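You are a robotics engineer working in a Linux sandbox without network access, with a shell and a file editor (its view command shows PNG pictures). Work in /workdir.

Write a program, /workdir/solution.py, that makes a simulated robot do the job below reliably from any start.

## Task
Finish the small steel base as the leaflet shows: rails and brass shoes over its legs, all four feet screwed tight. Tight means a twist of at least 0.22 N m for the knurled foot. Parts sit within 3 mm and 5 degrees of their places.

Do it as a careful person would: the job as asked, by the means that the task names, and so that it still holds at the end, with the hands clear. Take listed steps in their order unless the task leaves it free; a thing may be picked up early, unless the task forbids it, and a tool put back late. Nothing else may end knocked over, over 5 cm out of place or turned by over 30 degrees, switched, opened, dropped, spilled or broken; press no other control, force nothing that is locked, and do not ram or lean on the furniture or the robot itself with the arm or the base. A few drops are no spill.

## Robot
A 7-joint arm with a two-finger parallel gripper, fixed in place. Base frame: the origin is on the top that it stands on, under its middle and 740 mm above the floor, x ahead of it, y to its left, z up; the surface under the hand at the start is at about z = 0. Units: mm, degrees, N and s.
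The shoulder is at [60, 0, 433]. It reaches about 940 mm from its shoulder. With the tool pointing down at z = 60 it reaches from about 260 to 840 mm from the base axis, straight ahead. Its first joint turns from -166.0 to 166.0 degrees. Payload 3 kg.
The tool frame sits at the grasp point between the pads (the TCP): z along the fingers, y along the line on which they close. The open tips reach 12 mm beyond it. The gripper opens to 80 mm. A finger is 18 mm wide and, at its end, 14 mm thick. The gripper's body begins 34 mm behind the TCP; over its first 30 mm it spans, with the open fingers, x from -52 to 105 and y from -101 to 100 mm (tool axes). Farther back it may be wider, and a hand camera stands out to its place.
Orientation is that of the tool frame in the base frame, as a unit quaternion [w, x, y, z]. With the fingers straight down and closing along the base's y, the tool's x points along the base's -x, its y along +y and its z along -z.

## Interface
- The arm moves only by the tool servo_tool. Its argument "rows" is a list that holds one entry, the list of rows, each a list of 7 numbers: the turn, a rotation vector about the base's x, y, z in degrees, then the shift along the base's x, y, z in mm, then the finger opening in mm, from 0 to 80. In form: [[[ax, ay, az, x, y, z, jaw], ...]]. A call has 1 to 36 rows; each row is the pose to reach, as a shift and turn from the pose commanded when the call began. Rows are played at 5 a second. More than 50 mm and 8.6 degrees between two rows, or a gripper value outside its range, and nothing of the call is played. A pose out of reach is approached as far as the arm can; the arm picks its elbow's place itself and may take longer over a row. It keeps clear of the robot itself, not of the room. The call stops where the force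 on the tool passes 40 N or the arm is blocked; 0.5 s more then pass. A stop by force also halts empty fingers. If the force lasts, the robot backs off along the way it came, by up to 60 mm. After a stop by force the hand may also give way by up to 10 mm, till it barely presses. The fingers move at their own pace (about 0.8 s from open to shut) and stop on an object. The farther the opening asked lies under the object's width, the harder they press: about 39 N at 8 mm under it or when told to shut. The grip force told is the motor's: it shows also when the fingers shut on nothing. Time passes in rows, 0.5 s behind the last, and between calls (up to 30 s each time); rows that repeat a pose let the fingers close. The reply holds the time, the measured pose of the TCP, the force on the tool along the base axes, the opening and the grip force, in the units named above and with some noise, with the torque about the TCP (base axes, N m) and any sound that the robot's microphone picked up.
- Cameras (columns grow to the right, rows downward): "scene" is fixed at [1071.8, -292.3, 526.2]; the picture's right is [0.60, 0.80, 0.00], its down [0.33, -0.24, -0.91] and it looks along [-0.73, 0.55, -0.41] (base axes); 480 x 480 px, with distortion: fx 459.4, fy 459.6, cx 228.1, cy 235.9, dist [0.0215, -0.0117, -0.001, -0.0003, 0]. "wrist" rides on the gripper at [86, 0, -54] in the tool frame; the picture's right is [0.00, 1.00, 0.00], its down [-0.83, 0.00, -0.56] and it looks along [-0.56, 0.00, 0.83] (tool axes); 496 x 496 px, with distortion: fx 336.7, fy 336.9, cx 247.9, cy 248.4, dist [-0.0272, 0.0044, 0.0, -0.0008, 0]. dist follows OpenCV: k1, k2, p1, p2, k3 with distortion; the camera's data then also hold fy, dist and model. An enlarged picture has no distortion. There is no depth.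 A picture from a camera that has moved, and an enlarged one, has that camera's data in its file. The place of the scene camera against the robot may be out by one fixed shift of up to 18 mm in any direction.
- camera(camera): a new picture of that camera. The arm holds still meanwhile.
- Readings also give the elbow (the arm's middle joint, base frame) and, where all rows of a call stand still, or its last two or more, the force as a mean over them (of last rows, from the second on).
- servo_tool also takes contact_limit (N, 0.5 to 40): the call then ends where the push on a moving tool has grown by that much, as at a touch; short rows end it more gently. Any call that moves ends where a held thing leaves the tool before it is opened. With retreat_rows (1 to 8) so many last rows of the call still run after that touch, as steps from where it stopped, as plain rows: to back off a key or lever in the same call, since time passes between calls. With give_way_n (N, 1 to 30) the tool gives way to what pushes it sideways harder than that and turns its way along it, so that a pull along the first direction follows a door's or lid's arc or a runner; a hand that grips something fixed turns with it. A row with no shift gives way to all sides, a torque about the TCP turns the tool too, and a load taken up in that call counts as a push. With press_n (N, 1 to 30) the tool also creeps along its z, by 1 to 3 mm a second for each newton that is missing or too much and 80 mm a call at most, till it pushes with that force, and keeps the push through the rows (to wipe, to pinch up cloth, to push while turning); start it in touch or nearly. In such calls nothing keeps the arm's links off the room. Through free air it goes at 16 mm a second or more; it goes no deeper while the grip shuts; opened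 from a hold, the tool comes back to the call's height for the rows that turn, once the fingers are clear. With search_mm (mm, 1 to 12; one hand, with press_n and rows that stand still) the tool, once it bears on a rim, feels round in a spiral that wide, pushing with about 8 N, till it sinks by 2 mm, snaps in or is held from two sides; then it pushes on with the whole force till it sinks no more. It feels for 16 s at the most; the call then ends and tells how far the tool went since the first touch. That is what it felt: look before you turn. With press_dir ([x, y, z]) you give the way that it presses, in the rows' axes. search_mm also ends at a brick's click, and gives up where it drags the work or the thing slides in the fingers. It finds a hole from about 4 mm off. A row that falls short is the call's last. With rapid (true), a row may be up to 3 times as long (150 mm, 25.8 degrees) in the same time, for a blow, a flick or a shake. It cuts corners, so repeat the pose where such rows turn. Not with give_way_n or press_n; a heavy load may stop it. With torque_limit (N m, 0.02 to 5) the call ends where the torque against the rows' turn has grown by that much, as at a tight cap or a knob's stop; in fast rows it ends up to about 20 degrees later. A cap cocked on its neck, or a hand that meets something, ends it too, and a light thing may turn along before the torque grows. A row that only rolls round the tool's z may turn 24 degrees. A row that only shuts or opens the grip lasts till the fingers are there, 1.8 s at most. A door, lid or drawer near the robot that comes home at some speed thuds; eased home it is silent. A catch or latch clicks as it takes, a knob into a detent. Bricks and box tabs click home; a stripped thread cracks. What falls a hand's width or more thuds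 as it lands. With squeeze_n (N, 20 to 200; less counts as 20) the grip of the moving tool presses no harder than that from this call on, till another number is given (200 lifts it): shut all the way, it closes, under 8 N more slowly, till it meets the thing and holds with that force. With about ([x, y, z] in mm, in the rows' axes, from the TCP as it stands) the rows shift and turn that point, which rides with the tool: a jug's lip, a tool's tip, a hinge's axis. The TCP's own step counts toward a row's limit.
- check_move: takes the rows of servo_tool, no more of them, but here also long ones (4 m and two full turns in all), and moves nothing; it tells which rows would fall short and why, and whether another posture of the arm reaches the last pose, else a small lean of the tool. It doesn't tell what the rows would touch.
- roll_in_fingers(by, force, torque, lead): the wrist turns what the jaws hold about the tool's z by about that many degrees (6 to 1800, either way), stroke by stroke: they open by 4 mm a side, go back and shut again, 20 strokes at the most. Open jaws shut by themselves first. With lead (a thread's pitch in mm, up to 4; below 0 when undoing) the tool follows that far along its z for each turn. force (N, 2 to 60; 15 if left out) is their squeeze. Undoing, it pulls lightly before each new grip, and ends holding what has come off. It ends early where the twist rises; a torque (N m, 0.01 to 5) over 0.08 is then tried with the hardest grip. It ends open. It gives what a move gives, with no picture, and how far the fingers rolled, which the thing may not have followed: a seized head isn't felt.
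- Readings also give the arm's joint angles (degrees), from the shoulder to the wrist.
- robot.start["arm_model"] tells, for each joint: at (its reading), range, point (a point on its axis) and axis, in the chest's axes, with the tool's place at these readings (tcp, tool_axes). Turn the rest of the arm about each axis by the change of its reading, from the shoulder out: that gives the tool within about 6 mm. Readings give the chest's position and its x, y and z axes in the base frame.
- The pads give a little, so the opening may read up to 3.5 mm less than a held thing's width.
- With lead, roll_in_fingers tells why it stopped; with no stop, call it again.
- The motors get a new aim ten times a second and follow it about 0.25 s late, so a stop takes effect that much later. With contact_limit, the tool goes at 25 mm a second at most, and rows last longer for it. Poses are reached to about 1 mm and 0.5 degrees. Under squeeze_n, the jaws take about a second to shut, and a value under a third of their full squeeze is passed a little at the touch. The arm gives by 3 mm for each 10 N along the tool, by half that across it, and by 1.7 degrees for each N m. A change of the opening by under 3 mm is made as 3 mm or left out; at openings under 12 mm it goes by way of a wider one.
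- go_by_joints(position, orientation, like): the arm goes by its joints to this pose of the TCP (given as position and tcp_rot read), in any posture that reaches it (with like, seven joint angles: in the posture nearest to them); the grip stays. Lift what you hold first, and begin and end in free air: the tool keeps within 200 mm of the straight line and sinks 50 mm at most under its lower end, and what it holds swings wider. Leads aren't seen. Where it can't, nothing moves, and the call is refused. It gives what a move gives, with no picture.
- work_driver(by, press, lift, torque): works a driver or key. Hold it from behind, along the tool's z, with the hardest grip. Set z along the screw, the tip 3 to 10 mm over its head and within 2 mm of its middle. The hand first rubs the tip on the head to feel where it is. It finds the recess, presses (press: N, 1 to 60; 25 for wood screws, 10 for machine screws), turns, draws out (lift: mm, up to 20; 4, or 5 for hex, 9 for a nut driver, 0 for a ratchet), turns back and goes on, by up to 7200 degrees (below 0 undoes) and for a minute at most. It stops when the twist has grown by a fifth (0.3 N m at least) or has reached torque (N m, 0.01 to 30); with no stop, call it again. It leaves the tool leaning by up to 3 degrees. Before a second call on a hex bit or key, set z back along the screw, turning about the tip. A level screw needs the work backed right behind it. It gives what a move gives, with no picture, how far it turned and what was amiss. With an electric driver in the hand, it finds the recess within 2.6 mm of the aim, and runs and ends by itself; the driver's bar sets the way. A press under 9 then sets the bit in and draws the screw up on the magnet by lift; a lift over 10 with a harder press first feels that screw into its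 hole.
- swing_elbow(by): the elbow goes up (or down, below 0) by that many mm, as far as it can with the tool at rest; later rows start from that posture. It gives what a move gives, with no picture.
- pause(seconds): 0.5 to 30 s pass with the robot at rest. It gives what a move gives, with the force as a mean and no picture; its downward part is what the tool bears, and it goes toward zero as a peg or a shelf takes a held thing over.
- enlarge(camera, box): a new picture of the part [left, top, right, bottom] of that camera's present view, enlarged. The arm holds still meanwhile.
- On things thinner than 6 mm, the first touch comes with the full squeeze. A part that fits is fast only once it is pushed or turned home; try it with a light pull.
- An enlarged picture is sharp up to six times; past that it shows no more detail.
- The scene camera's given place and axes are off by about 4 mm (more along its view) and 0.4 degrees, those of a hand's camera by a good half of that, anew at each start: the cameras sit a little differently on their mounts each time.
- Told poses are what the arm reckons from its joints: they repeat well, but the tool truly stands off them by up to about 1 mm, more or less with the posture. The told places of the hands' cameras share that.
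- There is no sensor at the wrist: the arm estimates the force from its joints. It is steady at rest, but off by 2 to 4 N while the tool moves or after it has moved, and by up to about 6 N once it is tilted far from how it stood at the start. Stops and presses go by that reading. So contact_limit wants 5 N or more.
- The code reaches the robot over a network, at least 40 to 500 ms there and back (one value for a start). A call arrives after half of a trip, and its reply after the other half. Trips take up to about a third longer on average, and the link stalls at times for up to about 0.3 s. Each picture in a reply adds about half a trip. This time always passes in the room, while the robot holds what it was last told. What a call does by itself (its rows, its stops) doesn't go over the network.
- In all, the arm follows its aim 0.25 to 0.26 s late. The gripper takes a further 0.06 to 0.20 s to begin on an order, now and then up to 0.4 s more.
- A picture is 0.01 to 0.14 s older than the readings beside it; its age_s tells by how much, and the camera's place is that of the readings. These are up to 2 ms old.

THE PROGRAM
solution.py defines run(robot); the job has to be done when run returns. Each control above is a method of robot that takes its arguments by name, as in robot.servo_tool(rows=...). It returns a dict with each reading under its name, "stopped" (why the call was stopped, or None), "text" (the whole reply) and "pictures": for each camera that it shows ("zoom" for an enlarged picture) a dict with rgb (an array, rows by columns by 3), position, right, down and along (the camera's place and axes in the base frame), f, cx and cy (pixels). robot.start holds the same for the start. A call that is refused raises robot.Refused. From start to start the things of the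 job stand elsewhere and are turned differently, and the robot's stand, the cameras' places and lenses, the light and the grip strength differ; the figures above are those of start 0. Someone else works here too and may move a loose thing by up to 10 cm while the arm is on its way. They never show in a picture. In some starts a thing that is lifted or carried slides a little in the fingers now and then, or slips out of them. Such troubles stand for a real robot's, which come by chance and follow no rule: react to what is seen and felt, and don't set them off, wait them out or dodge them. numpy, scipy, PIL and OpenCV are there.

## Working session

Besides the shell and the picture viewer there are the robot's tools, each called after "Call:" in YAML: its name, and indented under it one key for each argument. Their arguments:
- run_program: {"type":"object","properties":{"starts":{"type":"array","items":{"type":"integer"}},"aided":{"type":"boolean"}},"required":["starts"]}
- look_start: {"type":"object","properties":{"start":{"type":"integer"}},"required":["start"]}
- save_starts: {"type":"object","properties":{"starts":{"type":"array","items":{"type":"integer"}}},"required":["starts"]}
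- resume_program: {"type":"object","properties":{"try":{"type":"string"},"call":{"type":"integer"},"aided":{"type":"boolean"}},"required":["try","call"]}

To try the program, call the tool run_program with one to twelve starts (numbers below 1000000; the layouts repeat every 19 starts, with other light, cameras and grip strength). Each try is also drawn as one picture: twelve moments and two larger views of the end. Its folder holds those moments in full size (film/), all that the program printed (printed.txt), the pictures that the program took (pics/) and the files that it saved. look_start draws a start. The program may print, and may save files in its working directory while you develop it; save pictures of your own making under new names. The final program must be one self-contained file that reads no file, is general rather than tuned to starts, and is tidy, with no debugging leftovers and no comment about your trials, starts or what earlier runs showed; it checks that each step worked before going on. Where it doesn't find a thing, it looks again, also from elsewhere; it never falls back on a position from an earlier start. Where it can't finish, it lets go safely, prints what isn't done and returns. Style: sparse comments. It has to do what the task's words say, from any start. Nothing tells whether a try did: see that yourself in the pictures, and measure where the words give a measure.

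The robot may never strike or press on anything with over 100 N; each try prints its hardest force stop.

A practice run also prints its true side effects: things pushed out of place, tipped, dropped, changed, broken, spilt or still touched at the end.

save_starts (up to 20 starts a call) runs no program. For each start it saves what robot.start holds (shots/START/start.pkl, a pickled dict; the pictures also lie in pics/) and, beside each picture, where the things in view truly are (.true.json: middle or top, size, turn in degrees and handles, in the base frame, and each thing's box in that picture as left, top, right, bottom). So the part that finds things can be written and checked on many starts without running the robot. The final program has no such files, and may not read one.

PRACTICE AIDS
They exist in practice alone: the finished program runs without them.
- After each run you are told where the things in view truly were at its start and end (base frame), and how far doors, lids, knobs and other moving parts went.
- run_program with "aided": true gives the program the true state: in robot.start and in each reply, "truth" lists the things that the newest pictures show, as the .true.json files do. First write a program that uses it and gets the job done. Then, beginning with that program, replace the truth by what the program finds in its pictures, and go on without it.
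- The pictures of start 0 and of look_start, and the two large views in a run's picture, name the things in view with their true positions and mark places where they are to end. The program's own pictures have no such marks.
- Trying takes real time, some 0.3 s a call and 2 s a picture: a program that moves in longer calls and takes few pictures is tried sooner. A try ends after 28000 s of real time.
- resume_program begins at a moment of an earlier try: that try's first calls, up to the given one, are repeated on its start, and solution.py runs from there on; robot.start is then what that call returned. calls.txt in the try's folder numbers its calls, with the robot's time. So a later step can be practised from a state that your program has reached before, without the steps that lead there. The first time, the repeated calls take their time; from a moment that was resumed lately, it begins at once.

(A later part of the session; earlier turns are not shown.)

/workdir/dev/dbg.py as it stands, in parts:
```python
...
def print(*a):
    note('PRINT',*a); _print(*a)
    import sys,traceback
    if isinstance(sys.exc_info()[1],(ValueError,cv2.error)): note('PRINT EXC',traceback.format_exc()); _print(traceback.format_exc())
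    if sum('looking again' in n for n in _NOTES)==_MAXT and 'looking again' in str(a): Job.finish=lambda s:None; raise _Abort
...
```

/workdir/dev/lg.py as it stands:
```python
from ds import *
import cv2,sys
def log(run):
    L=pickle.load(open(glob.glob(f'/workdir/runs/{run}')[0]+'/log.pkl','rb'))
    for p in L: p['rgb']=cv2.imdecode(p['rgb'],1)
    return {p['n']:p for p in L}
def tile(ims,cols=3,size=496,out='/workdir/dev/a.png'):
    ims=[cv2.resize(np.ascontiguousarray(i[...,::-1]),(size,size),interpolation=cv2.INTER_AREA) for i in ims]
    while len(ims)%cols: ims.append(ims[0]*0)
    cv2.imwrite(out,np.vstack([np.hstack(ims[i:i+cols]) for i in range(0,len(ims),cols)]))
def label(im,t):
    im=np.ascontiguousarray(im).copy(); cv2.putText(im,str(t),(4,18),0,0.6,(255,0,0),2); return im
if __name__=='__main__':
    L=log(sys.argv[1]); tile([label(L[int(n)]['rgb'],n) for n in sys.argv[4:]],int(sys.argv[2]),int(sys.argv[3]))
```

```bash
cd /workdir; ls -la runs/046_start212 runs/046_start223; for f in runs/046_start212/*.txt; do echo "== $f"; tail -5 $f; done; python3 -c "import solution; print('import ok')"
```

```text
runs/046_start212:
total 152
drwxr-xr-x   4 agent agent   4096 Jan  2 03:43 .
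drwxr-xr-x 215 agent agent  12288 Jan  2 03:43 ..
drwxr-xr-x   2 agent agent  20480 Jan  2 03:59 .link
drwxr-xr-x   2 agent agent  12288 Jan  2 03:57 pics
-rw-r--r--   1 agent agent      0 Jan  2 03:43 printed.txt
-rw-r--r--   1 agent agent 103903 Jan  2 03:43 solution.py

runs/046_start223:
total 168
drwxr-xr-x   4 agent agent   4096 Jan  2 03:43 .
drwxr-xr-x 215 agent agent  12288 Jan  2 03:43 ..
drwxr-xr-x   2 agent agent  32768 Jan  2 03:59 .link
drwxr-xr-x   2 agent agent  12288 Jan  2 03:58 pics
-rw-r--r--   1 agent agent      0 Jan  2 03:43 printed.txt
-rw-r--r--   1 agent agent 103903 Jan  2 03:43 solution.py
== runs/046_start212/printed.txt
import ok
```

Call:
run_program:
  starts: [224]
  aided: false

```text
start 224: the program ran to its end; ended at 1425 s after 826 calls; force stops 0; side effects: none; picture: runs/047_start224/film.png
truly, at the start (base frame, mm): long walnut rail middle [212.0, 350.0, 7.0], turned 91.0 degrees; long walnut rail middle [32.0, 290.0, 7.0], turned -42.0 degrees; short maple rail middle [615.0, 379.0, 7.0], turned 93.0 degrees; short maple rail middle [715.0, 369.0, 7.0], turned 102.0 degrees; brass leg shoe middle [453.0, 200.0, 17.0], turned 9.0 degrees; brass leg shoe middle [322.0, 208.0, 17.0], turned 74.0 degrees; brass leg shoe middle [346.0, 96.0, 17.0], turned -173.0 degrees; brass leg shoe middle [268.0, 97.0, 17.0], turned -74.0 degrees; knurled foot middle [513.0, 210.0, 22.0], turned 0.0 degrees; knurled foot middle [392.0, 207.0, 18.0], turned -59.0 degrees; knurled foot middle [632.0, 38.0, 18.0], turned -115.0 degrees; knurled foot middle [496.0, 41.0, 18.0], turned -53.0 degrees; leaflet middle [121.0, 624.0, 133.0], turned 1.0 degrees; small steel base middle [400.0, 375.0, 70.0], turned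 0.0 degrees
truly, at the end (base frame, mm): long walnut rail middle [405.0, 459.0, 87.0], turned 1.0 degrees; long walnut rail middle [407.0, 299.0, 87.0], turned -179.0 degrees; short maple rail middle [280.0, 378.0, 101.0], turned 91.0 degrees; short maple rail middle [530.0, 381.0, 101.0], turned 90.0 degrees; brass leg shoe middle [531.0, 300.0, 125.0], turned -1.0 degrees; brass leg shoe middle [281.0, 298.0, 125.0], turned 90.0 degrees; brass leg shoe middle [280.0, 458.0, 125.0], turned -90.0 degrees; brass leg shoe middle [530.0, 460.0, 125.0], turned 0.0 degrees; knurled foot middle [531.0, 300.0, 146.0], turned -127.0 degrees; knurled foot middle [530.0, 460.0, 146.0], turned -168.0 degrees; knurled foot middle [280.0, 458.0, 146.0], turned -166.0 degrees; knurled foot middle [281.0, 298.0, 146.0], turned -102.0 degrees; small steel base middle [406.0, 379.0, 70.0], turned 1.0 degrees
The base is finished.
```

```bash
cd /workdir; for d in runs/046_start*; do echo "$d pics=$(ls $d/pics | grep -c png) last=$(stat -c %y $d/pics | cut -c12-19) link=$(stat -c %y $d/.link | cut -c12-19) printed=$(wc -c < $d/printed.txt)"; done; ls runs/047_start224; ls runs/047_start224/pics | grep -c png; cat dev/tq.py
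```

```text
runs/046_start212 pics=111 last=03:57:27 link=03:59:14 printed=0
runs/046_start213 pics=138 last=03:58:41 link=03:59:15 printed=55
runs/046_start214 pics=133 last=03:58:28 link=03:59:13 printed=0
runs/046_start215 pics=149 last=03:58:44 link=03:59:14 printed=166
runs/046_start216 pics=148 last=03:59:08 link=03:59:14 printed=55
runs/046_start217 pics=147 last=03:57:15 link=03:59:13 printed=138
runs/046_start218 pics=246 last=03:59:14 link=03:59:15 printed=1613
runs/046_start219 pics=129 last=03:58:08 link=03:59:13 printed=0
runs/046_start220 pics=152 last=03:59:04 link=03:59:12 printed=2068
runs/046_start221 pics=127 last=03:57:43 link=03:59:14 printed=0
runs/046_start222 pics=139 last=03:58:18 link=03:59:14 printed=0
runs/046_start223 pics=135 last=03:58:37 link=03:59:14 printed=0
calls.txt
film
film.png
pics
printed.txt
solution.py
150
# measured twist at the end of each screwing bout
import sys,glob,re,numpy as np
for d in sorted(glob.glob(f'/workdir/runs/{sys.argv[1]}_start*')):
    out=[];free=[];tw=[];n=0
    for l in open(d+'/notes.txt'):
        if ' stroke ' in l:
            free.append(float(l.split('stroke ')[1].split()[0])); tw+=[float(x) for x in re.findall(r'-?\d+\.\d*',l.split('[')[1].split(']')[0])]; n+=1
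        elif re.search(r'c=\d+ foot \d',l) and tw:
            h=re.findall(r'-?\d+\.\d*',l.split('[')[1])[2]
            out.append(f"{n}s last9 {np.mean(tw[-9:])-np.mean(free):.2f} h{h}"); free=[];tw=[];n=0
    print(d[-3:],' | '.join(out))
```

View /workdir/runs/047_start224/film.png

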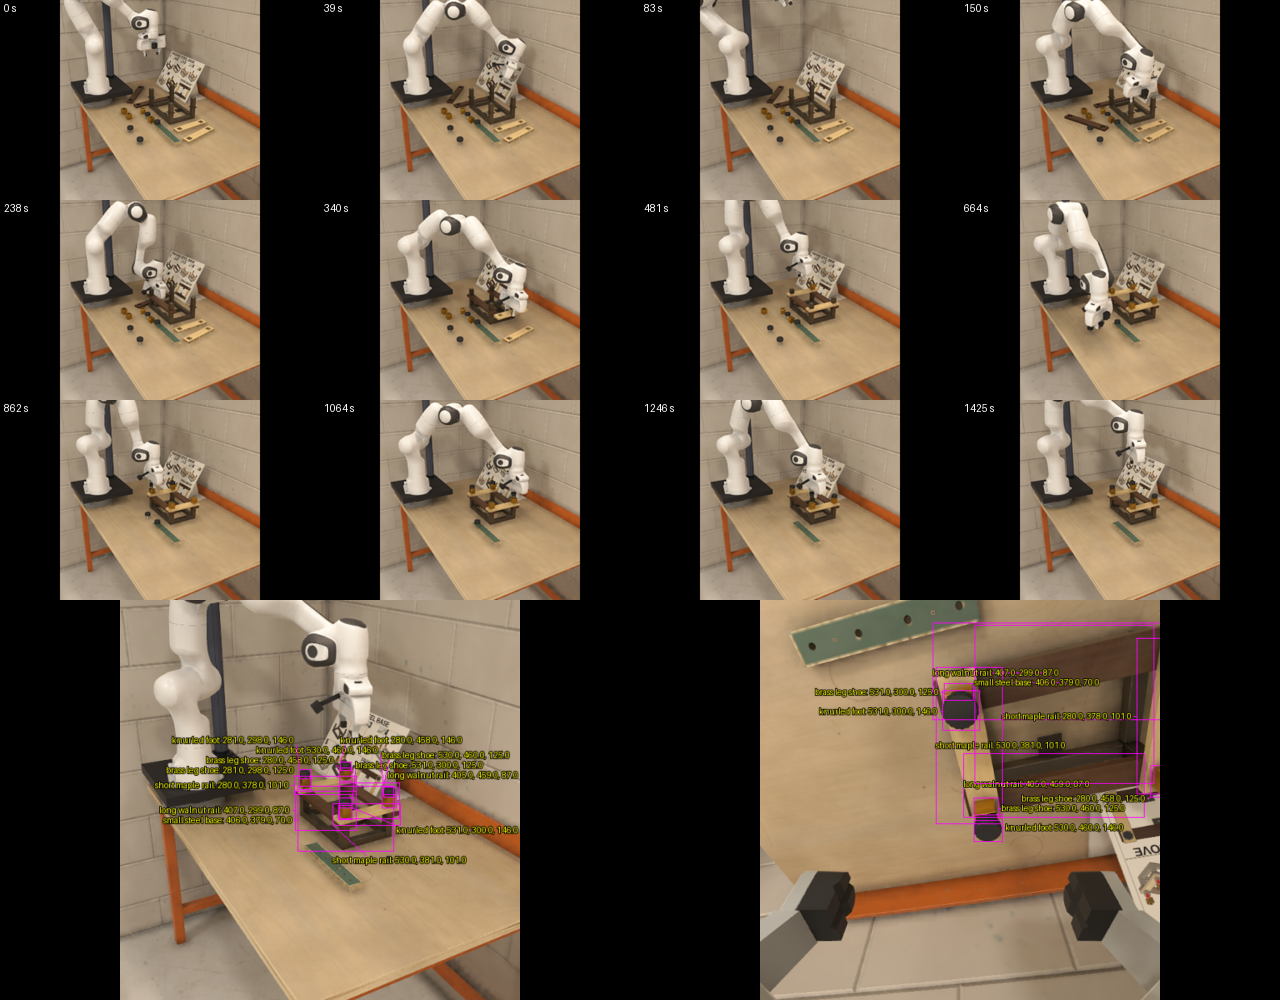

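```bash
cd /workdir; for s in 213 215 216 217 218 220; do echo "== $s"; uniq -c runs/046_start$s/printed.txt; done; ls runs/046_start218 runs/046_start218/.link | head -12; cat dev/ml.py
```

```text
== 213
      1 the short maple rail isn't where it was; looking again
== 215
      1 the arm was stopped: stopped in row 7: the held thing left the tool; looking again
      1 the arm was stopped: stopped in row 5: the held thing left the tool; looking again
== 216
      1 the fingers missed the short maple rail; looking again
== 217
      1 the short maple rail isn't where it was; looking again
      1 the arm was stopped: stopped in row 6: the held thing left the tool; looking again
== 218
      1 the arm was stopped: stopped in row 6: the held thing left the tool; looking again
     18 the arm didn't go by its joints: it found no way there; nothing moved; looking again
== 220
      1 the long walnut rail isn't where it was; looking again
     33 no way was found to take the long walnut rail; looking again
runs/046_start218:
pics
printed.txt
solution.py

runs/046_start218/.link:
answer0
answer1
answer10
answer100
answer101
answer102
# ml.py cols size RUN_startN:n ... pictures from several logs
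from lg import *
ims=[]; cache={}
for a in sys.argv[3:]:
    r,n=a.split(':'); L=cache.get(r) or cache.setdefault(r,log(r.replace('_','_start')))
    for k in n.split(','): k=min(L,key=lambda j:abs(j-int(k))); ims.append(label(L[k]['rgb'],r[4:]+':'+str(k)))
tile(ims,int(sys.argv[1]),int(sys.argv[2]))
```

```bash
cd /workdir; cat dev/sheet.py; ls runs/046_start218/pics | grep png | sed -n '1,400p' | tr '\n' ' ' | cut -c1-3000; echo; cat dev/p4_plan.py
```

```text
import sys,glob,cv2,numpy as np,os
def sheet(files,out='/workdir/dev/a.png',cols=4,size=480):
    ims=[]
    for f in files:
        im=cv2.resize(cv2.imread(f),(size,size),interpolation=cv2.INTER_AREA)
        cv2.putText(im,os.path.basename(f)[:-4],(4,16),0,0.5,(0,0,255),1); ims.append(im)
    while len(ims)%cols: ims.append(ims[0]*0)
    cv2.imwrite(out,np.vstack([np.hstack(ims[i:i+cols]) for i in range(0,len(ims),cols)]))
if __name__=='__main__':
    d=sys.argv[1]; a,b=int(sys.argv[2]),int(sys.argv[3])
    cols=int(sys.argv[4]) if len(sys.argv)>4 else 4
    size=int(sys.argv[5]) if len(sys.argv)>5 else 400
    fs=[f for f in sorted(glob.glob(d+'/pics/*.png'),key=lambda f:int(os.path.basename(f).split('_')[0])) if a<=int(os.path.basename(f).split('_')[0])<=b]
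    print(len(fs)); sheet(fs,cols=cols,size=size)
000_scene.png 000_wrist.png 005_wrist.png 006_zoom.png 007_zoom.png 008_zoom.png 009_zoom.png 012_zoom.png 014_zoom.png 019_zoom.png 021_zoom.png 026_zoom.png 029_zoom.png 031_zoom.png 036_zoom.png 038_zoom.png 044_wrist.png 045_zoom.png 046_zoom.png 047_zoom.png 048_zoom.png 051_wrist.png 052_zoom.png 053_zoom.png 054_zoom.png 056_zoom.png 057_zoom.png 058_zoom.png 059_zoom.png 060_zoom.png 061_zoom.png 062_zoom.png 063_zoom.png 064_zoom.png 071_wrist.png 076_zoom.png 088_wrist.png 094_wrist.png 099_zoom.png 110_wrist.png 111_zoom.png 117_zoom.png 119_zoom.png 121_zoom.png 127_wrist.png 132_wrist.png 135_zoom.png 136_wrist.png 142_zoom.png 147_wrist.png 152_wrist.png 163_wrist.png 164_zoom.png 169_zoom.png 171_zoom.png 175_zoom.png 181_wrist.png 185_wrist.png 188_zoom.png 189_wrist.png 195_wrist.png 200_zoom.png 202_zoom.png 204_zoom.png 210_wrist.png 214_wrist.png 218_zoom.png 219_wrist.png 224_wrist.png 230_wrist.png 234_wrist.png 244_wrist.png 249_zoom.png 251_zoom.png 253_zoom.png 258_wrist.png 263_wrist.png 265_zoom.png 267_zoom.png 269_zoom.png 271_zoom.png 273_zoom.png 274_wrist.png 280_wrist.png 284_zoom.png 286_zoom.png 291_wrist.png 302_wrist.png 303_zoom.png 305_wrist.png 310_zoom.png 312_zoom.png 314_zoom.png 316_zoom.png 320_wrist.png 322_wrist.png 323_zoom.png 324_zoom.png 325_zoom.png 330_zoom.png 334_zoom.png 336_zoom.png 341_wrist.png 346_zoom.png 349_zoom.png 350_zoom.png 354_zoom.png 357_zoom.png 359_zoom.png 361_zoom.png 365_wrist.png 369_zoom.png 371_zoom.png 372_zoom.png 375_zoom.png 378_zoom.png 382_zoom.png 385_zoom.png 390_wrist.png 394_zoom.png 397_zoom.png 398_zoom.png 401_zoom.png 405_zoom.png 410_wrist.png 414_zoom.png 424_wrist.png 425_zoom.png 426_zoom.png 430_zoom.png 432_zoom.png 447_wrist.png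 448_zoom.png 450_wrist.png 451_zoom.png 452_zoom.png 456_zoom.png 458_zoom.png 472_wrist.png 473_zoom.png 475_wrist.png 476_zoom.png 480_zoom.png 483_zoom.png 497_wrist.png 498_zoom.png 500_wrist.png 501_zoom.png 502_zoom.png 506_zoom.png 508_zoom.png 522_wrist.png 523_zoom.png 526_wrist.png 527_zoom.png 531_zoom.png 533_zoom.png 547_wrist.png 548_zoom.png 550_wrist.png 551_zoom.png 552_zoom.png 556_zoom.png 558_zoom.png 573_wrist.png 574_zoom.png 576_wrist.png 577_zoom.png 581_zoom.png 583_zoom.png 597_wrist.png 598_zoom.png 600_wrist.png 601_zoom.png 602_zoom.png 606_zoom.png 608_zoom.png 623_wrist.png 624_zoom.png 626_wrist.png 627_zoom.png 631_zoom.png 633_zoom.png 647_wrist.png 648_zoom.png 650_wrist.png 651_zoom.png 652_zoom.png 656_zoom.png 658_zoom.png 673_wrist.png 674_zoom.png 676_wrist.png 677_zoom.png 681_zoom.png 683_zoom.png 697_wrist.png 698_zoom.png 700_wrist.png 701_zoom.png 702_zoom.png 706_zoom.png 708_zoom.png 723_wrist.png 724_zoom.png 726_wrist.png 727_zoom.png 728_zoom.png 729_zoom.png 733_zoom.png 735_zoom.png 749_wrist.png 750_zoom.png 752_wrist.png 753_zoom.png 757_zoom.png 759_zoom.png 774_wrist.png 775_zoom.png 777_wrist.png 778_zoom.png 782_zoom.png 784_zoom.png 798_wrist.png 799_zoom.png 801_wr

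# ---------------------------------------------------------------- planning

TIPPING, PINCH = 108, 15  # a lean at which a part on its head falls over; the wall at a rail's end
CARRY = 215.0


def cheapest(options, judge, enough=12):
    """options are (cost, ...); judge refuses one, or gives a further cost and its result. Gives both for the best."""
    best = None
    for cost, *option in sorted(options, key=lambda o: o[0]):
        if best and (cost >= best[0] - 1 or not enough):
            break
        verdict = judge(*option)
        enough -= bool(verdict)
        if verdict and (not best or cost + verdict[0] < best[0]):
            best = cost + verdict[0], verdict[1]
    return best


def depth(tilt):
    """How far the fingertips reach below the grasp point."""
    return 12 * np.cos(np.radians(tilt)) + 9.5 * abs(np.sin(np.radians(tilt)))


def askance(kind, grip):
    """How far the fingers close off square to the part's sides; a part taken askance turns between them."""
    y = grip.axis(1)
    return max(np.degrees(np.arcsin(min(abs(y[2]), 1))), 0 if kind is FOOT else abs(wrap(bearing(y), 90)))


class Grasp:
    """grip is the tool's pose in the part's frame; lifts are the moves, in the room's frame, that free the part."""

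    def __init__(self, part, grip, width, jaw, lifts, tows=False):
        self.part, self.grip, self.width, self.jaw, self.lifts, self.tows = part, grip, width, jaw, lifts, tows
        self.square = askance(part.kind, grip) < 8


class Planner:
    def __init__(self, arm, room):
        self.arm, self.room, self.refused, self.rng = arm, room, [], np.random.default_rng(0)

    def approach(self, pose):
        """The way in to a grasp: from where it is last looked at, down, and then along the fingers."""
        far, near = (pose + pose.axis(2) * -back for back in (38, 23))
        look = Pose([*far.p[:2], pose.p[2] + 62], pose.R)
        return [self.arm.unfold(look), self.arm.unfold(far, FOLDED + 3), self.arm.unfold(near, FOLDED + 1), pose]

    def clearance(self, poses, jaw, solids, held=None, own=()):
        """The least room that the hand, and the points held in it, have along the poses."""
        least = 30.0
        for pose in poses:
            palm = pose(PALM)
            least = min(least, palm[:, 2].min(), gap(palm, [*solids, *own], least),
                        gap(pose(finger_skin(round(jaw))), solids, least) + 3.5)
            if held is not None:
                least = min(least, gap(pose(held), solids, least) + 3.5)
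            if least < 0:
                break
        return least

    def arm_room(self, postures, solids):
        """The least room that the arm's links have in these postures."""
        return min(min(gap(points, solids, 30), points[:, 2].min()) for points in map(self.arm.links, postures))

    def rehearse(self, joints, poses, solids):
        """The least room that the arm's links have along the poses, and the joint angles at their end."""
        postures = None if joints is None else self.arm.trace(joints, poses)
        return (-99, None) if postures is None else (self.arm_room(postures, solids), postures[-1])

    def descend(self, poses, jaw, solids, own=()):
        """A cost for coming down along these poses, and the joint angles there. None where it can't be done."""
        arm, spare = self.arm, min(map(self.arm.spare, poses))
        room = self.clearance(poses[::-1], jaw, solids, own=own) if spare > 0 else 0
        if room < 4.5:
            return None
        top = arm.above(poses[0])
        down = arm.arc(top, poses[0])
        if self.clearance(down, jaw, solids) < 4.5:
            return None
        links, joints = self.rehearse(arm.posture(top), down + straight(*poses), solids)
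        if links < 4.5:
            return None
        return max(25 - spare, 0) / 2 + 2 * max(11 - min(room, links), 0) + max(abs(joints[4]) - 45, 0) / 8, joints

    def carries(self, pose, near, small):
        """Ways to carry a part to the pose, the best first: a small one round the frame, where the hand can't reach."""
        arm, base = self.arm, self.room.base
        corners = [arm.unfold(arm.unpolar(np.r_[arm.polar(Pose(p))[:3], arm.polar(pose)[3:]]))
                   for p in base(np.sign(LEGS) * [200, 150, 0] + UP * (CARRY - LEG_TOP))]
        detours = [()] + small * [*((c,) for c in corners), *((corners[i], corners[i - k]) for i in range(4) for k in (1, 3))]
        ways = [()] * near + [(arm.above(arm.goal, radius, CARRY), *detour, arm.above(pose, radius, CARRY))
                              for detour in detours for radius in (330, 430) if all(arm.spare(c) > 0 for c in detour)]

        def cost(path):
            points = np.array([[*p.p[:2], 70] for p in [arm.goal, *path]])
            middles = (points[1:] + points[:-1]) / 2
            outside = (np.abs(base.inv()(middles))[:, :2] - (137, 92)).max(1)
            cramped = np.min([s.distance(middles) for s in self.room.fixed], axis=0) < 85
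            return np.linalg.norm(np.diff(points, axis=0), axis=1) @ (1 + np.interp(outside, (0, 60), (7, 0)) + 2 * cramped)

        return sorted((arm.arc(arm.goal, *marks, pose, mm=35) for marks in ways), key=cost)[:8]

    def route(self, pose, then, jaw, solids, held):
        """A free way to the pose, from which the arm can go on along then.

        Gives the poses to play first, the pose and posture to swing to (or None), and the poses to play last.
        """
        arm, pace = self.arm, 45.0 if held is None else 35.0
        need = min(self.clearance([arm.goal, pose], jaw, solids, held) - 1.5, 14)

        def room(joints, path, then=()):
            links, joints = self.rehearse(joints, path, solids)
            if links > -99 and then and arm.trace(joints, then) is None:
                return -99, None
            return min(links, self.clearance(path, jaw, solids, held)), joints

        def options():
            tidy = arm.posture(arm.above(arm.goal))
            if tidy is not None and abs(wrap(arm.joints[0] - tidy[0])) < 50:
                near = norm((pose.p - arm.goal.p)[:2]) < 280 and angle(pose.R, arm.goal.R) < (60 if held is None else 15)
                direct = [arm.arc(arm.goal, pose, mm=pace)] * near
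                for path in direct if held is None else self.carries(pose, near, bool(np.abs(held).max() < 70)):
                    free, joints = room(arm.joints, path, then)
                    if free > -99 and abs(joints[2]) < 60 and abs(joints[4]) < 100:
                        yield free, (path, None, [])
            for z, (first, last) in itertools.product((CRUISE, CRUISE + 70), ((330, 330), (430, 330), (430, 430), (520, 520))):
                start, end = arm.above(arm.goal, first, z), arm.above(pose, last, z)
                up, down, there = arm.arc(arm.goal, start, mm=pace), arm.arc(end, pose, mm=pace), arm.posture(end)
                for path in [up + arm.arc(start, end, mm=pace)] * (held is not None) + [up]:
                    free, joints = room(arm.joints, path)
                    if joints is not None and there is not None:
                        swing = np.linspace(joints, there, 3 + int(np.abs(there - joints).max() / 9))
                        free = min(free, self.arm_room(swing, solids), room(there, down, then)[0],
                                   self.clearance(list(map(arm.place, swing)), jaw, solids, held))
                        yield free, (path, (end, there), down)

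        best = -99, None
        for option in options():
            best = max(best, option, key=lambda o: o[0])
            if best[0] >= need:
                break
        note('route', round(best[0]), round(need), best[1] and (len(best[1][0]), best[1][1] is not None, len(best[1][2]))) if best[0] < need else 0  # DBG
        return best[1] if best[0] >= min(need, 3) else None

    def holds(self, part):
        """Ways to take the part: cost, tool pose, width between the pads, and whether it can be fitted so."""
        kind, pose = part.kind, part.pose
        if kind in RAILS:
            end = kind.size[0] / 2 - 28
            for turn, hole, tilt in itertools.product((0, 180), range(32, int(2 * end - 25), 6), (10, 0, 20, -10, 30, 40)):
                grasp = pose * spin(rz(turn)) * Pose([end - hole, 0, depth(tilt) - 12.2], tool(180, tilt))
                cost = abs(tilt - 10) / 3 + abs(hole - 68) / 8 + max(abs(end - hole) - 60, 0) / 4
                yield cost, grasp, 44, 44 <= hole <= 80 and tilt >= 0
            return
        standing, skin = abs(part.lean - 90) > 55, part.skin(4)
        first = pose.yaw if standing else bearing(pose.axis(2))
        floor = RACK.size[2] * self.room.racked(kind, part.middle)
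        height = part.middle[2] + standing * (9.3 if kind is SHOE else 3 * (part.lean < 45))
        for yaw, tilt in itertools.product(range(0, 360, 15), (0, 7, -7, 15, -15, 24, -24, 33, 42, 49, 56)):
            R = tool(first + yaw, tilt)
            span = (skin - part.middle) @ R.apply([0, 1, 0])
            point = part.middle + R.apply([0, (span.max() + span.min()) / 2, 0])
            point[2] = max(height, floor + depth(tilt) + 2.2)
            grip = pose.inv() * Pose(point, R)
            axis, off = grip.R.inv().apply(UP), askance(kind, grip)
            askew, limit = slant(-axis), 58 if axis[0] < 0 else 44 if kind is FOOT else 35
            cost = abs(tilt) / 6 + min(askew, 180 - askew) / 4 + min(off / 4, 11) * (off > 8) + 6 * (off > 8 and not standing)
            for back in (0, 6)[:1 + (not floor and (tilt > 30 or part.lean < 15))]:
                width = np.ptp(span) if off > 8 else kind.size[1]
                yield cost + back, Pose(point, R) * Pose([0, 0, -back]), round(width), askew < limit and off < 8

    def seat(self, kind, grip, jaw, chosen=None):
        """The best open slot for a part held so. Gives the cost, and the slot's number and the part's turn in it."""
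        solids = self.room.solids(*self.room.loose)
        turns = range(0, 360, 180 if kind in RAILS else 90 if kind is SHOE else 30)

        def judge(i, turn):
            pose = self.room.slot(kind, i) * spin(rz(turn)) * grip
            found = self.descend([pose + UP * 100, pose + UP * 45, pose], jaw, solids)
            return found and (found[0], (i, turn))

        def roll(i, turn):
            return abs(self.arm.polar(self.room.slot(kind, i) * spin(rz(turn)) * grip)[3] - 20)

        return cheapest([(roll(i, turn) / 50 - 8 * ((i, turn) == chosen), i, turn)
                         for i in self.room.open_slots(kind) for turn in turns], judge)

    def lifts(self, part, pose, joints, width, solids):
        """How to get the part up and away; from under the robot's plate it has to go sideways first."""
        arm, skin, racked = self.arm, part.skin(), self.room.racked(part.kind, part.middle)
        skin = skin[(np.min([s.distance(skin) for s in solids], axis=0) > -1) & (skin[:, 2] > (22 if racked else -9))]
        held, need = pose.inv()(skin), min(gap(skin, solids) + 2.5, 9)
        free = 20 if racked else 6
        options = [(abs(rise - 90) / 100, [Pose(arm.unfold(pose + UP * z).p - pose.p) for z in (25, rise)])
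                   for rise in (90, 160, 40)]
        options += [(2 + back / 40, [Pose(UP * free), *(Pose(p.p - pose.p) for p in (aside, arm.unfold(aside + UP * 70)))])
                    for back in (25, 50) for aside in [pose + UP * free + pose.axis(2) * -back] if slant(-pose.axis(2)) > 20]
        if gap(skin, STAND, 70) < 70:
            pitches = (0, 15, 25, 35) if part.kind in RAILS else (0,)
            for pitch, yaw, shift, up in itertools.product(pitches, range(0, 360, 45), (20, 35, 50, 70, 90, 115), (10, 26)):
                out = rz(part.pose.yaw + yaw).apply([1, 0, 0])
                if (not pitch or yaw % 180 == 0) and out @ (part.middle - arm.shoulder) > 0:
                    heel = Pose(part.middle - out * part.kind.size[0] / 2)
                    clear = heel * Pose(out * shift + UP * up, Rot.from_rotvec(np.cross(out, UP) * pitch, degrees=True)) * heel.inv()
                    options += [(3 + shift / 15 + pitch / 12 + (rise + up) / 200, [Pose(UP * (up - 2)), clear, clear + UP * rise + out * on])
                                for rise, on in ((70, 0), (70, 20), (140, 20))]

        def judge(moves):
            marks = [pose] + [m * pose for m in moves]
            if min(map(arm.spare, marks)) < 0 or self.clearance(marks[::-1], width, solids, held) < min(need, 4.5):
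                return None
            path = straight(*marks, mm=22)
            if self.clearance(path, width, solids, held) < min(need, 4.5):
                return None
            path += arm.arc(marks[-1], arm.above(marks[-1], 430 if part.kind is LONG else 330))
            room = self.clearance(path[3:], width, solids, held)
            links, after = self.rehearse(joints, path, solids) if room > min(need, 4.5) else (0, None)
            return links > 4.5 and abs(after[4]) < 90 and (max(min(need + 4, 13) - room, 0) / 2, moves)

        return cheapest(options, judge, 4)

    def grasp(self, part, to_fit=True, without=(), suits=None):
        """The best grasp of a part, one that it can be fitted with if so asked. Gives the cost and the grasp."""
        solids, own = self.room.solids(part, *without), part.solids()

        def judge(pose, width, play):
            if any(norm(pose.p - p.p) < 12 and angle(pose.R, p.R) < 8 for p in self.refused):
                return None
            if self.clearance([pose], part.kind.size[1], solids) < 4:
                return None
            way, grip = self.approach(pose), part.pose.inv() * pose
            if min(gap(p(finger_skin(width + play)), own) for p in straight(*way[1:], mm=12)) < 1.5:
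                return None
            found = self.descend(way, width + play, solids, own)
            seat = found and (self.seat(part.kind, grip, width + 10) if to_fit else (0,))
            lifts = seat and self.lifts(part, pose, found[1], width, solids)
            if lifts and (suits is None or suits(grip)):
                return found[0] + seat[0] + lifts[0], Grasp(part, grip, width, width + play, lifts[1])
            return None

        options = [(cost + abs(self.arm.polar(pose)[3] - 20) / 50 + extra, pose, width, play)
                   for cost, pose, width, fits in self.holds(part) if fits or not to_fit
                   for extra, play in ((0, 14), (2, 9), (6, 5))]
        return cheapest(options, judge, 6)

    def berth(self, part, grip, lean, away_from=None, handy=True):
        """A tool pose that sets the held part down on bare table at that lean (None: any); if handy, ready to be fitted."""
        held, solids = grip.inv(), self.room.solids(part)
        misfits = {t: 0 if lean is None else abs(slant(tool(0, t).apply(held.axis(2))) - lean) for t in range(-58, 59)}
        tilt = min(misfits, key=lambda t: misfits[t] + abs(t) / 500)
        if misfits[tilt] > 5:
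            return None
        room, need = self.room.elbow_room(solids), 14 if part.kind in RAILS else 42
        ticks = np.arange(-400, 401, 25)
        spots = part.middle * [1, 1, 0] + np.array([[x, y, 0] for x in ticks for y in ticks])
        spots = spots[np.abs(np.linalg.norm((spots - self.arm.shoulder)[:, :2], axis=1) - 530) < 200]
        if away_from:
            spots = spots[np.min([s.distance(spots) for s in away_from.solids()], axis=0) > 130]
        options, now = [], (part.pose * grip).R
        for yaw in range(0, 360, 15 if part.kind in RAILS else 45):
            there = Part(part.kind, spin(tool(yaw, tilt)) * held)
            skin = there.skin(20)
            origin = -np.r_[there.middle[:2], skin[:, 2].min()]
            least = room(spots[:, None] + skin + origin).min(1)
            options += [(norm(spot - part.middle) + angle(tool(yaw, tilt), now) / 2 + 2 * max(need + 30 - free, 0),
                         Pose(spot + origin, tool(yaw, tilt))) for spot, free in zip(spots, least) if free > need]
        checks = 25
        for _, pose in sorted(options, key=lambda o: o[0])[:1500]:
            found = self.descend([pose + UP * 130, pose + UP * 60, pose], 62, solids)
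            if found and found[0] < (1 if abs(tilt) < 20 else 9):
                there = Part(part.kind, pose * held)
                if lean == TIPPING:
                    there.pose = part.kind.lying(there.middle, bearing(there.pose.axis(2)), *part.kind.rests[1])
                if not handy or self.grasp(there, without=[part]):
                    return pose
                checks -= 1
                if not checks:
                    break
        return None

    def pinches(self, part):
        """Ways to pinch a rail's end, with one finger in its hole: cost, tool pose, width and opening."""
        for turn, yaw, tilt in itertools.product((0, 180), (90, -90), (0, 10, -10, 18, -18, 24, -24, 30, 36)):
            end = part.pose * spin(rz(turn)) * Pose([part.kind.size[0] / 2 - 7.5, 0, 0], rz(yaw))
            yield abs(tilt) / 4, end * Pose([7 * np.sin(np.radians(tilt)), 0, depth(tilt) - 9.5], tool(0, tilt)), PINCH, PINCH + 12

    def nips(self, part, solids):
        """Like pinches, for a shoe or foot in a tight place: searches for poses that just get the pads onto it."""
        rng, skin, own = self.rng, part.skin(3), part.solids()
        solids = [s for s in solids if s.distance(part.middle) < 300]
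        low, high = np.array([(-200, 200), (-30, 80), (-16, 16), (-6, 20)]).T

        def rate(x):
            """x holds the hand's yaw and tilt, and where the part's middle lies from the grasp point."""
            pose = Pose(part.middle, tool(*x[:2])) * Pose([-x[2], 0, -x[3]])
            ahead, across, along = pose.inv()(skin).T
            width, caught = np.ptp(across), across[(np.abs(ahead) < 7) & (np.abs(along) < 9)]
            pose, jaw = pose * Pose([0, (across.max() + across.min()) / 2, 0]), round(width + 9)
            way = self.approach(pose)
            room = min(self.clearance([pose, way[1], way[0], way[0] + UP * 50], jaw, solids, own=own),
                       pose(finger_skin(jaw))[:, 2].min() + 2, min(map(self.arm.spare, way)) / 2 + 4,
                       7 - width + (np.ptp(caught) if len(caught) else 0))
            return room - abs(x[1]) / 100, x, pose, round(width), jaw

        seeds = sorted((rate(x) for x in rng.uniform(low, high, (900, 4))), key=lambda r: -r[0])
        for _ in range(7):
            best = seeds[0]
            for step in np.geomspace(0.1, 0.015, 200):
                shift = rng.normal(0, step, 4) * np.minimum(high - low, 120) * (rng.random(4) < 0.6)
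                best = best_of([best, rate(np.clip(best[1] + shift, low, high))])
            seeds = [s for s in seeds[1:] if angle(s[2].R, best[2].R) > 30] or seeds
            if best[0] > 3.5:
                yield -best[0], *best[2:]

    def tow(self, part, without=()):
        """For a part that can't be gripped as usual: a pinch whose lifts slide it over the table to a better place."""
        arm, solids, skin, rail = self.arm, self.room.solids(part, *without), part.skin(15), part.kind in RAILS
        bare, need = self.room.elbow_room(), min(gap(skin, solids) - 1, 8)
        pinches = [(cost + found[0], pose, width, jaw, found[1])
                   for cost, pose, width, jaw in (self.pinches(part) if rail else self.nips(part, solids))
                   if not any(norm(pose.p - p.p) < 12 and angle(pose.R, p.R) < 4 for p in self.refused)
                   for found in [self.descend(self.approach(pose), jaw, solids)] if found]
        pinches.sort(key=lambda p: p[0])

        def worth(there):
            radius = norm((there.middle - arm.shoulder)[:2])
            return max(radius - 700, 420 - radius, 0) / 4 + max(110 - gap(there.skin(30), solids, 110), 0) / 8

        options, turns = [], (0, 12, -12, 25, -25, 45, -45) if rail else (0,)
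        for length, way, turn in itertools.product((30, 55, 80, 110, 150), range(0, 360, 30 if rail else 10), turns):
            move = Pose(part.middle + rz(part.pose.yaw + way).apply([length, 0, 0]), rz(turn)) * Pose(-part.middle)
            there = Part(part.kind, move * part.pose)
            if worth(there) < worth(part) + 3 and bare(move(skin)).min() >= min(bare(skin).min(), 15):
                options.append((worth(there) + length / 40 + abs(turn) / 12, move, there))
        fallback, checks, least = None, 8, 6 if rail else 4
        for _, move, there in sorted(options, key=lambda o: o[0]):
            for _, pose, width, jaw, joints in pinches[:6]:
                path = straight(pose, move * pose, mm=20 if rail else 10, deg=4)
                if (min(gap((p * pose.inv())(skin), solids) for p in path) < need
                        or self.clearance(path + self.approach(path[-1]), jaw, solids) < least
                        or self.rehearse(joints, path + self.approach(path[-1])[::-1], solids)[0] < least):
                    continue
                rise = UP * (2.5 if rail else 0.8)
                found = Grasp(part, part.pose.inv() * pose, width, jaw, [Pose(rise), move + rise], tows=True)
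                after, checks = self.grasp(there, rail, [part, *without]), checks - 1
                if after and after[0] < 14:
                    return found
                fallback = max(fallback or (-999,), (-after[0] if after else -worth(there) - 100, found), key=lambda f: f[0])
                break
            if not checks:
                break
        return fallback and fallback[1]

    def cramped(self, part):
        """Whether towing may be the way for a part, even with the other loose parts gone."""
        return part.kind in RAILS or not self.grasp(part, False, self.room.loose)

    def shut_in(self, part):
        """Whether a shoe or foot will be much harder to take once the rails are on."""
        if part.kind in RAILS or gap(part.skin(), Part(BASE, self.room.base).solids(), 100) >= 100:
            return False
        later = copy.copy(self.room)
        later.filled = {(kind, i) for kind in SLOTS for i in range(len(SLOTS[kind]))}
        now = self.grasp(part, False, self.room.loose)
        then = now and Planner(self.arm, later).grasp(part, False, self.room.loose, lambda grip: slant(-grip.axis(2)) < 35)
        return not then or then[0] > now[0] + 12

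    def blockers(self, part):
        """The loose parts that have to go before this one can be got at."""
        def free(without):
            return self.grasp(part, False, without) or (cramped and self.tow(part, without))

        cramped = self.cramped(part)
        gaps = {p: gap(part.skin(), p.solids(), 160) for p in self.room.loose if p is not part}
        near = sorted((p for p in gaps if gaps[p] < 160), key=lambda p: -gaps[p])
        if not free(near):
            return []
        for other in list(near):
            if free([p for p in near if p is not other]):
                near.remove(other)
        return near[::-1]
```

```bash
cd /workdir; cat dev/p3_room.py; cat dev/dbg.py
```

```text
# ---------------------------------------------------------------- what is where

STAND = [Solid((-190, 150), (-125, 217), (60, 100)), Solid(125, 125, (0, 60), is_round=True),
         Solid((-187, -133), (143, 197), (100, 1200), is_round=True), Solid((-100, 60), 85, (100, 520)),
         Solid((-20, 140), 80, (100, 520), is_round=True)]
BEHIND = [((-540, -55), (0, 200), (0, 320), Pose([0, 148, -LEG_TOP], Rot.from_euler("x", -31, degrees=True))),  # the leaflet
          (1500, (0, 30), (0, 72), Pose([0, 349, -LEG_TOP])),  # the table's rim
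          (1500, (0, 130), (0, 1200), Pose([0, 370, -LEG_TOP]))]  # the wall
SLOTS = {LONG: [Pose([0, s * SPAN_Y / 2, -46]) for s in (-1, 1)],
         SHORT: [Pose([s * SPAN_X / 2, 0, -32], rz(90)) for s in (-1, 1)],
         SHOE: [Pose(leg + 2.6 * UP) for leg in LEGS],
         FOOT: [Pose(leg + 22.6 * UP) for leg in LEGS]}
LEDGES = (25.0, 94.0, LEG_TOP)  # where a rail may come to lie on the base: its frame, the long rails, the legs


class Part:
    def __init__(self, kind, pose):
        self.kind, self.pose, self.examined = kind, pose, False

    @property
    def middle(self):
        return self.pose(self.kind.middle)

    @property
    def lean(self):
        return slant(self.pose.axis(2))

    @property
    def rest(self):
        return min((tilt for tilt, _ in self.kind.rests), key=lambda tilt: abs(tilt - self.lean))

    def solids(self):
        length, width, height = self.kind.size
        if self.kind is FOOT:
            return [Solid(r, r, z, self.pose, True) for r, z in ((18, (-14, 0)), (8.5, (-20, -14)), (4, (-35, -20)))]
        if self.kind is BASE:
            return [Solid(length / 2, width / 2, (-height, 23 - height), self.pose)] + [
                Solid(r, r, z, self.pose * Pose(leg)) for leg in LEGS for r, z in ((19, (-68, -60)), (12, (-height, 0)))]
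        return [Solid(length / 2, width / 2, (-height, 0), self.pose)]

    def skin(self, step=9.0):
        return np.vstack([s.skin(step) for s in self.solids()])

    def overlaps(self, solids):
        return gap(np.vstack([self.skin(), self.middle]), solids) < -4


class Room:
    """The base (its pose lies amid the tops of its legs), the filled slots, the loose parts and the bare table."""
    CELL, CORNER = 5.0, np.array([-550.0, -900.0])

    def __init__(self, eyes):
        self.eyes, self.base, self.rack, self.fixed = eyes, None, None, list(STAND)
        self.filled, self.loose, self.table, self.dropped = set(), [], np.zeros((361, 361), bool), False

    def open_slots(self, kind):
        return [i for i in range(len(SLOTS[kind])) if (kind, i) not in self.filled]

    def slot(self, kind, i):
        return self.base * SLOTS[kind][i]

    def parts(self, kind):
        return [p for p in self.loose if p.kind is kind]

    def missing(self, kind):
        return len(self.open_slots(kind)) - len(self.parts(kind))

    def solids(self, *without):
        parts = [Part(kind, pose) for kind, pose in ((BASE, self.base), (RACK, self.rack)) if pose]
        parts += [Part(kind, self.slot(kind, i)) for kind, i in self.filled]
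        return self.fixed + [s for p in parts + self.loose if p not in without for s in p.solids()]

    def racked(self, kind, point):
        """Whether this is a shoe or foot that the rack carries."""
        return bool(kind not in RAILS and self.rack and (np.abs(self.rack.inv()(point))[:2] < (130, 31)).all())

    def cells(self, points):
        return np.clip(np.rint((points[..., :2] - self.CORNER) / self.CELL), 0, len(self.table) - 1).astype(np.int32)

    def elbow_room(self, solids=()):
        """A function that tells how far points lie from anything but bare table."""
        bare = cv2.morphologyEx(self.table.astype(np.uint8), cv2.MORPH_CLOSE, np.ones((5, 5), np.uint8))
        for solid in solids:
            cv2.fillConvexPoly(bare, cv2.convexHull(self.cells(solid.skin(1e4 if not solid.is_round else 8))), 0)
        distance = cv2.distanceTransform(bare, cv2.DIST_L2, 5) * self.CELL
        return lambda points: distance.T[tuple(np.moveaxis(self.cells(points), -1, 0))]

    def fit_rails(self, view):
        """Refits the base by the rails that are on it. Tells whether they were seen."""
        def outline(eye):
            edges = []
            for kind, slot in ((kind, SLOTS[kind][i]) for kind, i in self.filled if kind in RAILS):
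                points, tangents = kind.outline(slot.inv()(eye))
                keep = ~hidden(eye, slot(points), [s for s in solids if s.middle[2] + s.extent[2] > slot.p[2] + 1])
                edges.append((slot(points[keep]), slot.R.apply(tangents[keep])))
            return join(*edges)

        solids = [s for kind, i in self.filled for s in Part(kind, SLOTS[kind][i]).solids()]
        solids += [Solid(14, 14, (-60, 0), Pose(leg)) for leg in LEGS]
        share, pose = fit(view, outline, self.base, (4, 4, 0, 0, 0, 2), (6, 3, 1.5), give=1.0)
        note('fit_rails', round(share, 2), pose.p, round(pose.yaw, 1))  # DBG
        if share > 0.5:
            self.base = pose
        return share > 0.5

    def holds(self, kind, i):
        """Whether the outline and the tint of a rail or shoe are seen in this slot."""
        slot = self.slot(kind, i)
        view = self.eyes.zoom(Part(kind, slot).skin(30), 18)
        solids = [s for s in self.solids() if s.middle[2] + s.extent[2] > slot.p[2] + 1] + view.fingers
        solids += [Solid(15, 15, (-60, 0), self.base * Pose(leg)) for leg in LEGS if kind in RAILS]
        plan = Plan(view, slot(kind.middle), kind.size[0] / 2 + 45, 0.8, solids)
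        poses = [fit(view, kind.outline, start, (2, 2, 3, 0.3, 0.3, 1.5), (2.5, 1.2, 0.6), solids)[1]
                 for start in (slot, plan.align(kind, slot, 8)[1])]
        share, pose = best_of((support(view, kind.outline, pose, solids, 0.6).mean(), pose) for pose in poses)
        face = pose(kind.face)
        face = face[view.shows(face) & ~hidden(view.eye, face, solids)]
        if share < 0.55 or not len(face):
            note('height', kind.name, i, round(share, 2))  # DBG
            return False
        tint = self.eyes.tint(kind, view, face)
        note('height', kind.name, i, round(share, 2), round(tint, 2), pose.p - slot.p)  # DBG
        return tint > 0.42 and pose.p[2] - slot.p[2] < 3.5

    def locate(self, part, view):
        """Refits a part that lies about where it was. Tells whether it is there, as far as it is in view."""
        kind, solids, upward = part.kind, self.solids(part), np.abs(part.pose.R.inv().apply(UP))
        plan = Plan(view, part.middle, kind.size[0] / 2 + 45, 0.8, solids + view.fingers)
        flat = kind is not FOOT and upward.max() > 0.9999
        slack = (*(3 - 2.2 * upward), *(3 * upward if flat else (3, 3, 3 * (kind is not FOOT))))
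        give, least = 0.6 + kind.rough, kind.sure - 0.1 * self.racked(kind, part.middle)
        fits = [fit(view, kind.outline, start, slack, (2.5, 1.2, 0.6), solids, give)
                for start in (part.pose, plan.align(kind, part.pose, 9)[1])]
        share, pose = best_of(fits)
        note('locate', part.kind.name, round(share, 2), (pose.p - part.pose.p).round(1), round(support(view, kind.outline, fits[0][1], solids, give, 1.0).min(), 2))  # DBG
        if share > least:
            part.pose = pose
        return share > least or support(view, kind.outline, fits[0][1], solids, give, unseen=1.0).min() > least + 0.1

    def identify(self, kind, pose, *without):
        """Takes a closer look at what may be a part, and finds how it lies. Gives the part or None."""
        solids, middle, fits = self.solids(*without), pose(kind.middle), []
        view = self.eyes.zoom(Part(kind, pose).skin(1e4), 30)
        plan, ray = Plan(view, middle, kind.size[0] / 2 + 40, 1.0, solids + view.fingers), middle - view.eye
        racked = self.racked(kind, middle)
        floor = min((0, *LEDGES), key=lambda z: abs(z + 7 - middle[2])) * (kind in RAILS)
        for tilt, height in kind.rests:
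            height += floor + racked * (4.3 if kind is FOOT and not tilt else RACK.size[2])
            at = view.eye + ray * (height - view.eye[2]) / ray[2]
            yaws = (pose.yaw + np.arange(-3, 4) if kind in RAILS else range(0, 360, 15) if 0 < tilt < 180 else
                    range(0, 90, 10) if kind is SHOE else [0])
            aligned = sorted((plan.align(kind, kind.lying(at, yaw, tilt, height), 16) for yaw in yaws), key=lambda a: -a[0])
            starts = [start for _, start in aligned[:3 if 0 < tilt < 180 else 1]]
            for start in starts + [kind.lying(at, pose.yaw, 0, height)] * (kind is FOOT and not tilt):
                upward = np.abs(start.R.inv().apply(UP))
                slack = (*(3 - 2.2 * upward), *((4, 4, 0) if kind is FOOT else 4 * upward))
                share, found = fit(view, kind.outline, start, slack, (2.5, 1.2, 0.7), solids, 0.7 + kind.rough / 2)
                if kind in RAILS and share < 0.65:
                    loosely = fit(view, kind.outline, start, (10, 8, 15, 6, 8, 3), (8, 4, 2, 1.2), solids, 0.7)
                    share, found = best_of([(share, found), (loosely[0] - 0.12, loosely[1])])
                seen = len(visible(view, kind.outline, found, solids)[0]) / len(kind.outline(found.inv()(view.eye))[0])
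                share -= max(0.6 - seen, 0) + (0.08 if tilt else -0.15 * (racked and kind is FOOT))
                if kind is FOOT:
                    share -= 0.2 * foot_doubt(view, found) + max(abs(slant(found.axis(2)) - tilt) - 4, 0) / 100
                fits.append((share, Part(kind, found)))
        share, part = best_of(fits)
        note('identify', kind.name, np.round([f[0] for f in fits], 2), part.middle.round(0), round(part.lean))  # DBG
        return part if share > max(kind.sure, 0.52) else None

    def review(self, part):
        """Finds anew how a part lies, or drops it where it isn't seen. Gives it as it is now, or None."""
        again = self.identify(part.kind, part.pose, part)
        self.loose.remove(part)
        self.loose += [again] if again else []
        return again

    def scan(self, ease=1.0):
        """From high up: drops the parts that are gone and adds those that are new."""
        view = self.eyes.wide()
        centre = view.ground(0)
        near = Plan(view, centre, 330, 3, self.solids() + view.fingers)
        table = self.eyes.wood = np.median(tones(near.rgb)[near.seen], axis=0)

        def peaks(kind, ease=1.0, middle=centre, half=520):
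            plan = Plan(view, middle + UP * kind.size[2], half, kind.step, self.solids(*self.loose) + view.fingers)
            return plan.peaks(kind, table, ease)

        def add(kind, found, tries):
            for guess in (Part(kind, pose) for pose in found):
                known = [s for p in self.loose if p.kind is kind or p.kind not in RAILS for s in p.solids()]
                known += [s for k, i in self.filled for s in Part(k, self.slot(k, i)).solids()]
                if tries and self.missing(kind) > 0 and not guess.overlaps(known + STAND):
                    tries -= 1
                    part = self.identify(kind, guess.pose)
                    if part and not part.overlaps(known):
                        self.loose.append(part)

        if self.rack is None:
            self.rack = next(iter(peaks(RACK)), None)
        for kind in filter(self.open_slots, SLOTS):
            found = peaks(kind, ease)
            for part in self.parts(kind):
                skin = part.skin(30)
                in_sight = view.shows(skin, 10) & ~hidden(view.eye, skin, self.solids(*self.loose) + view.fingers)
                stays = part.lean < 15 and any(
                    norm((p.p - part.pose.p)[:2]) < 4 and (kind is FOOT or abs(wrap(p.yaw - part.pose.yaw, 90)) < 8)
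                    for p in found)
                if not stays and in_sight.mean() > 0.6 and not (part.examined and self.locate(part, self.eyes.zoom(skin, 30))):
                    self.review(part)
            add(kind, found, 2 + 2 * self.missing(kind))
            for z in LEDGES * (kind in RAILS and self.dropped):
                if self.missing(kind) > 0:
                    add(kind, peaks(kind, 0.6, np.r_[self.base.p[:2], z], 340), 1)
        whole = Plan(view, [*(self.CORNER + 900), 0], 900, self.CELL, view.fingers)
        light, red, blue = np.moveaxis(tones(whole.rgb) - table, -1, 0)
        wood = (np.abs(red) < 0.07) & (np.abs(blue + 0.03) < 0.1) & (light > -1.1) & (light < 0.4)
        self.table |= whole.seen & (wood | whole.shade(self.solids()))




import pickle as _pk, time as _time
np.set_printoptions(suppress=True,linewidth=250,precision=2)
_LOG=[];_CALLS=[];_NOTES=[]
def note(*a): _NOTES.append(f"{SPY.n} t={SPY.last['t']:.0f} c={_time.process_time():.0f} "+' '.join(map(str,a)))
_print=print
class _Abort(BaseException): pass
_MAXT=14
def print(*a):
    note('PRINT',*a); _print(*a)
    import sys,traceback
    if isinstance(sys.exc_info()[1],(ValueError,cv2.error)): note('PRINT EXC',traceback.format_exc()); _print(traceback.format_exc())
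    if sum('looking again' in n for n in _NOTES)==_MAXT and 'looking again' in str(a): Job.finish=lambda s:None; raise _Abort
class _Spy:
    def __init__(s,r): s.r=r; s.start=r.start; s.Refused=r.Refused; s.n=0; s.last=r.start; s.truth={}
    def __getattr__(s,name):
        f=getattr(s.r,name)
        def g(**kw):
            rep=f(**kw); s.n+=1
            if 'position' in rep: s.last=rep
            for p in rep.get('pictures',{}).values():
                _LOG.append(dict(p,rgb=cv2.imencode('.jpg',p['rgb'],[1,97])[1],n=s.n,tag='wide' if name=='camera' else 'zoom',truth=rep.get('truth'),tcp=s.last['position'],quat=s.last['tcp_rot'],opening=s.last['opening']))
            if rep.get('stopped') and 'as much as was asked' not in rep['stopped'] and name=='servo_tool': note('STOPPED',rep['stopped'])
            if any(k.startswith(('sound','heard')) for k in rep): note('SOUND',[(k,v) for k,v in rep.items() if k.startswith(('sound','heard'))])
            _CALLS.append(f"{s.n} {name} { {k:v for k,v in kw.items() if k!='rows'} } rows={len(kw['rows'][0]) if 'rows' in kw else ''} | "+' ; '.join(l for l in rep['text'].split('\n') if not l.startswith(('chest','elbow','joints allow'))))
            return rep
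        return g
_run=run
def run(robot):
    global SPY
    SPY=_Spy(robot); t0=_time.time()
    try: _run(SPY)
    except _Abort: pass
    finally:
        note('real',round(_time.time()-t0))
        _pk.dump(_LOG,open('log.pkl','wb')); open('spy.txt','w').write('\n'.join(_CALLS)); open('notes.txt','w').write('\n'.join(_NOTES)+'\n')
```

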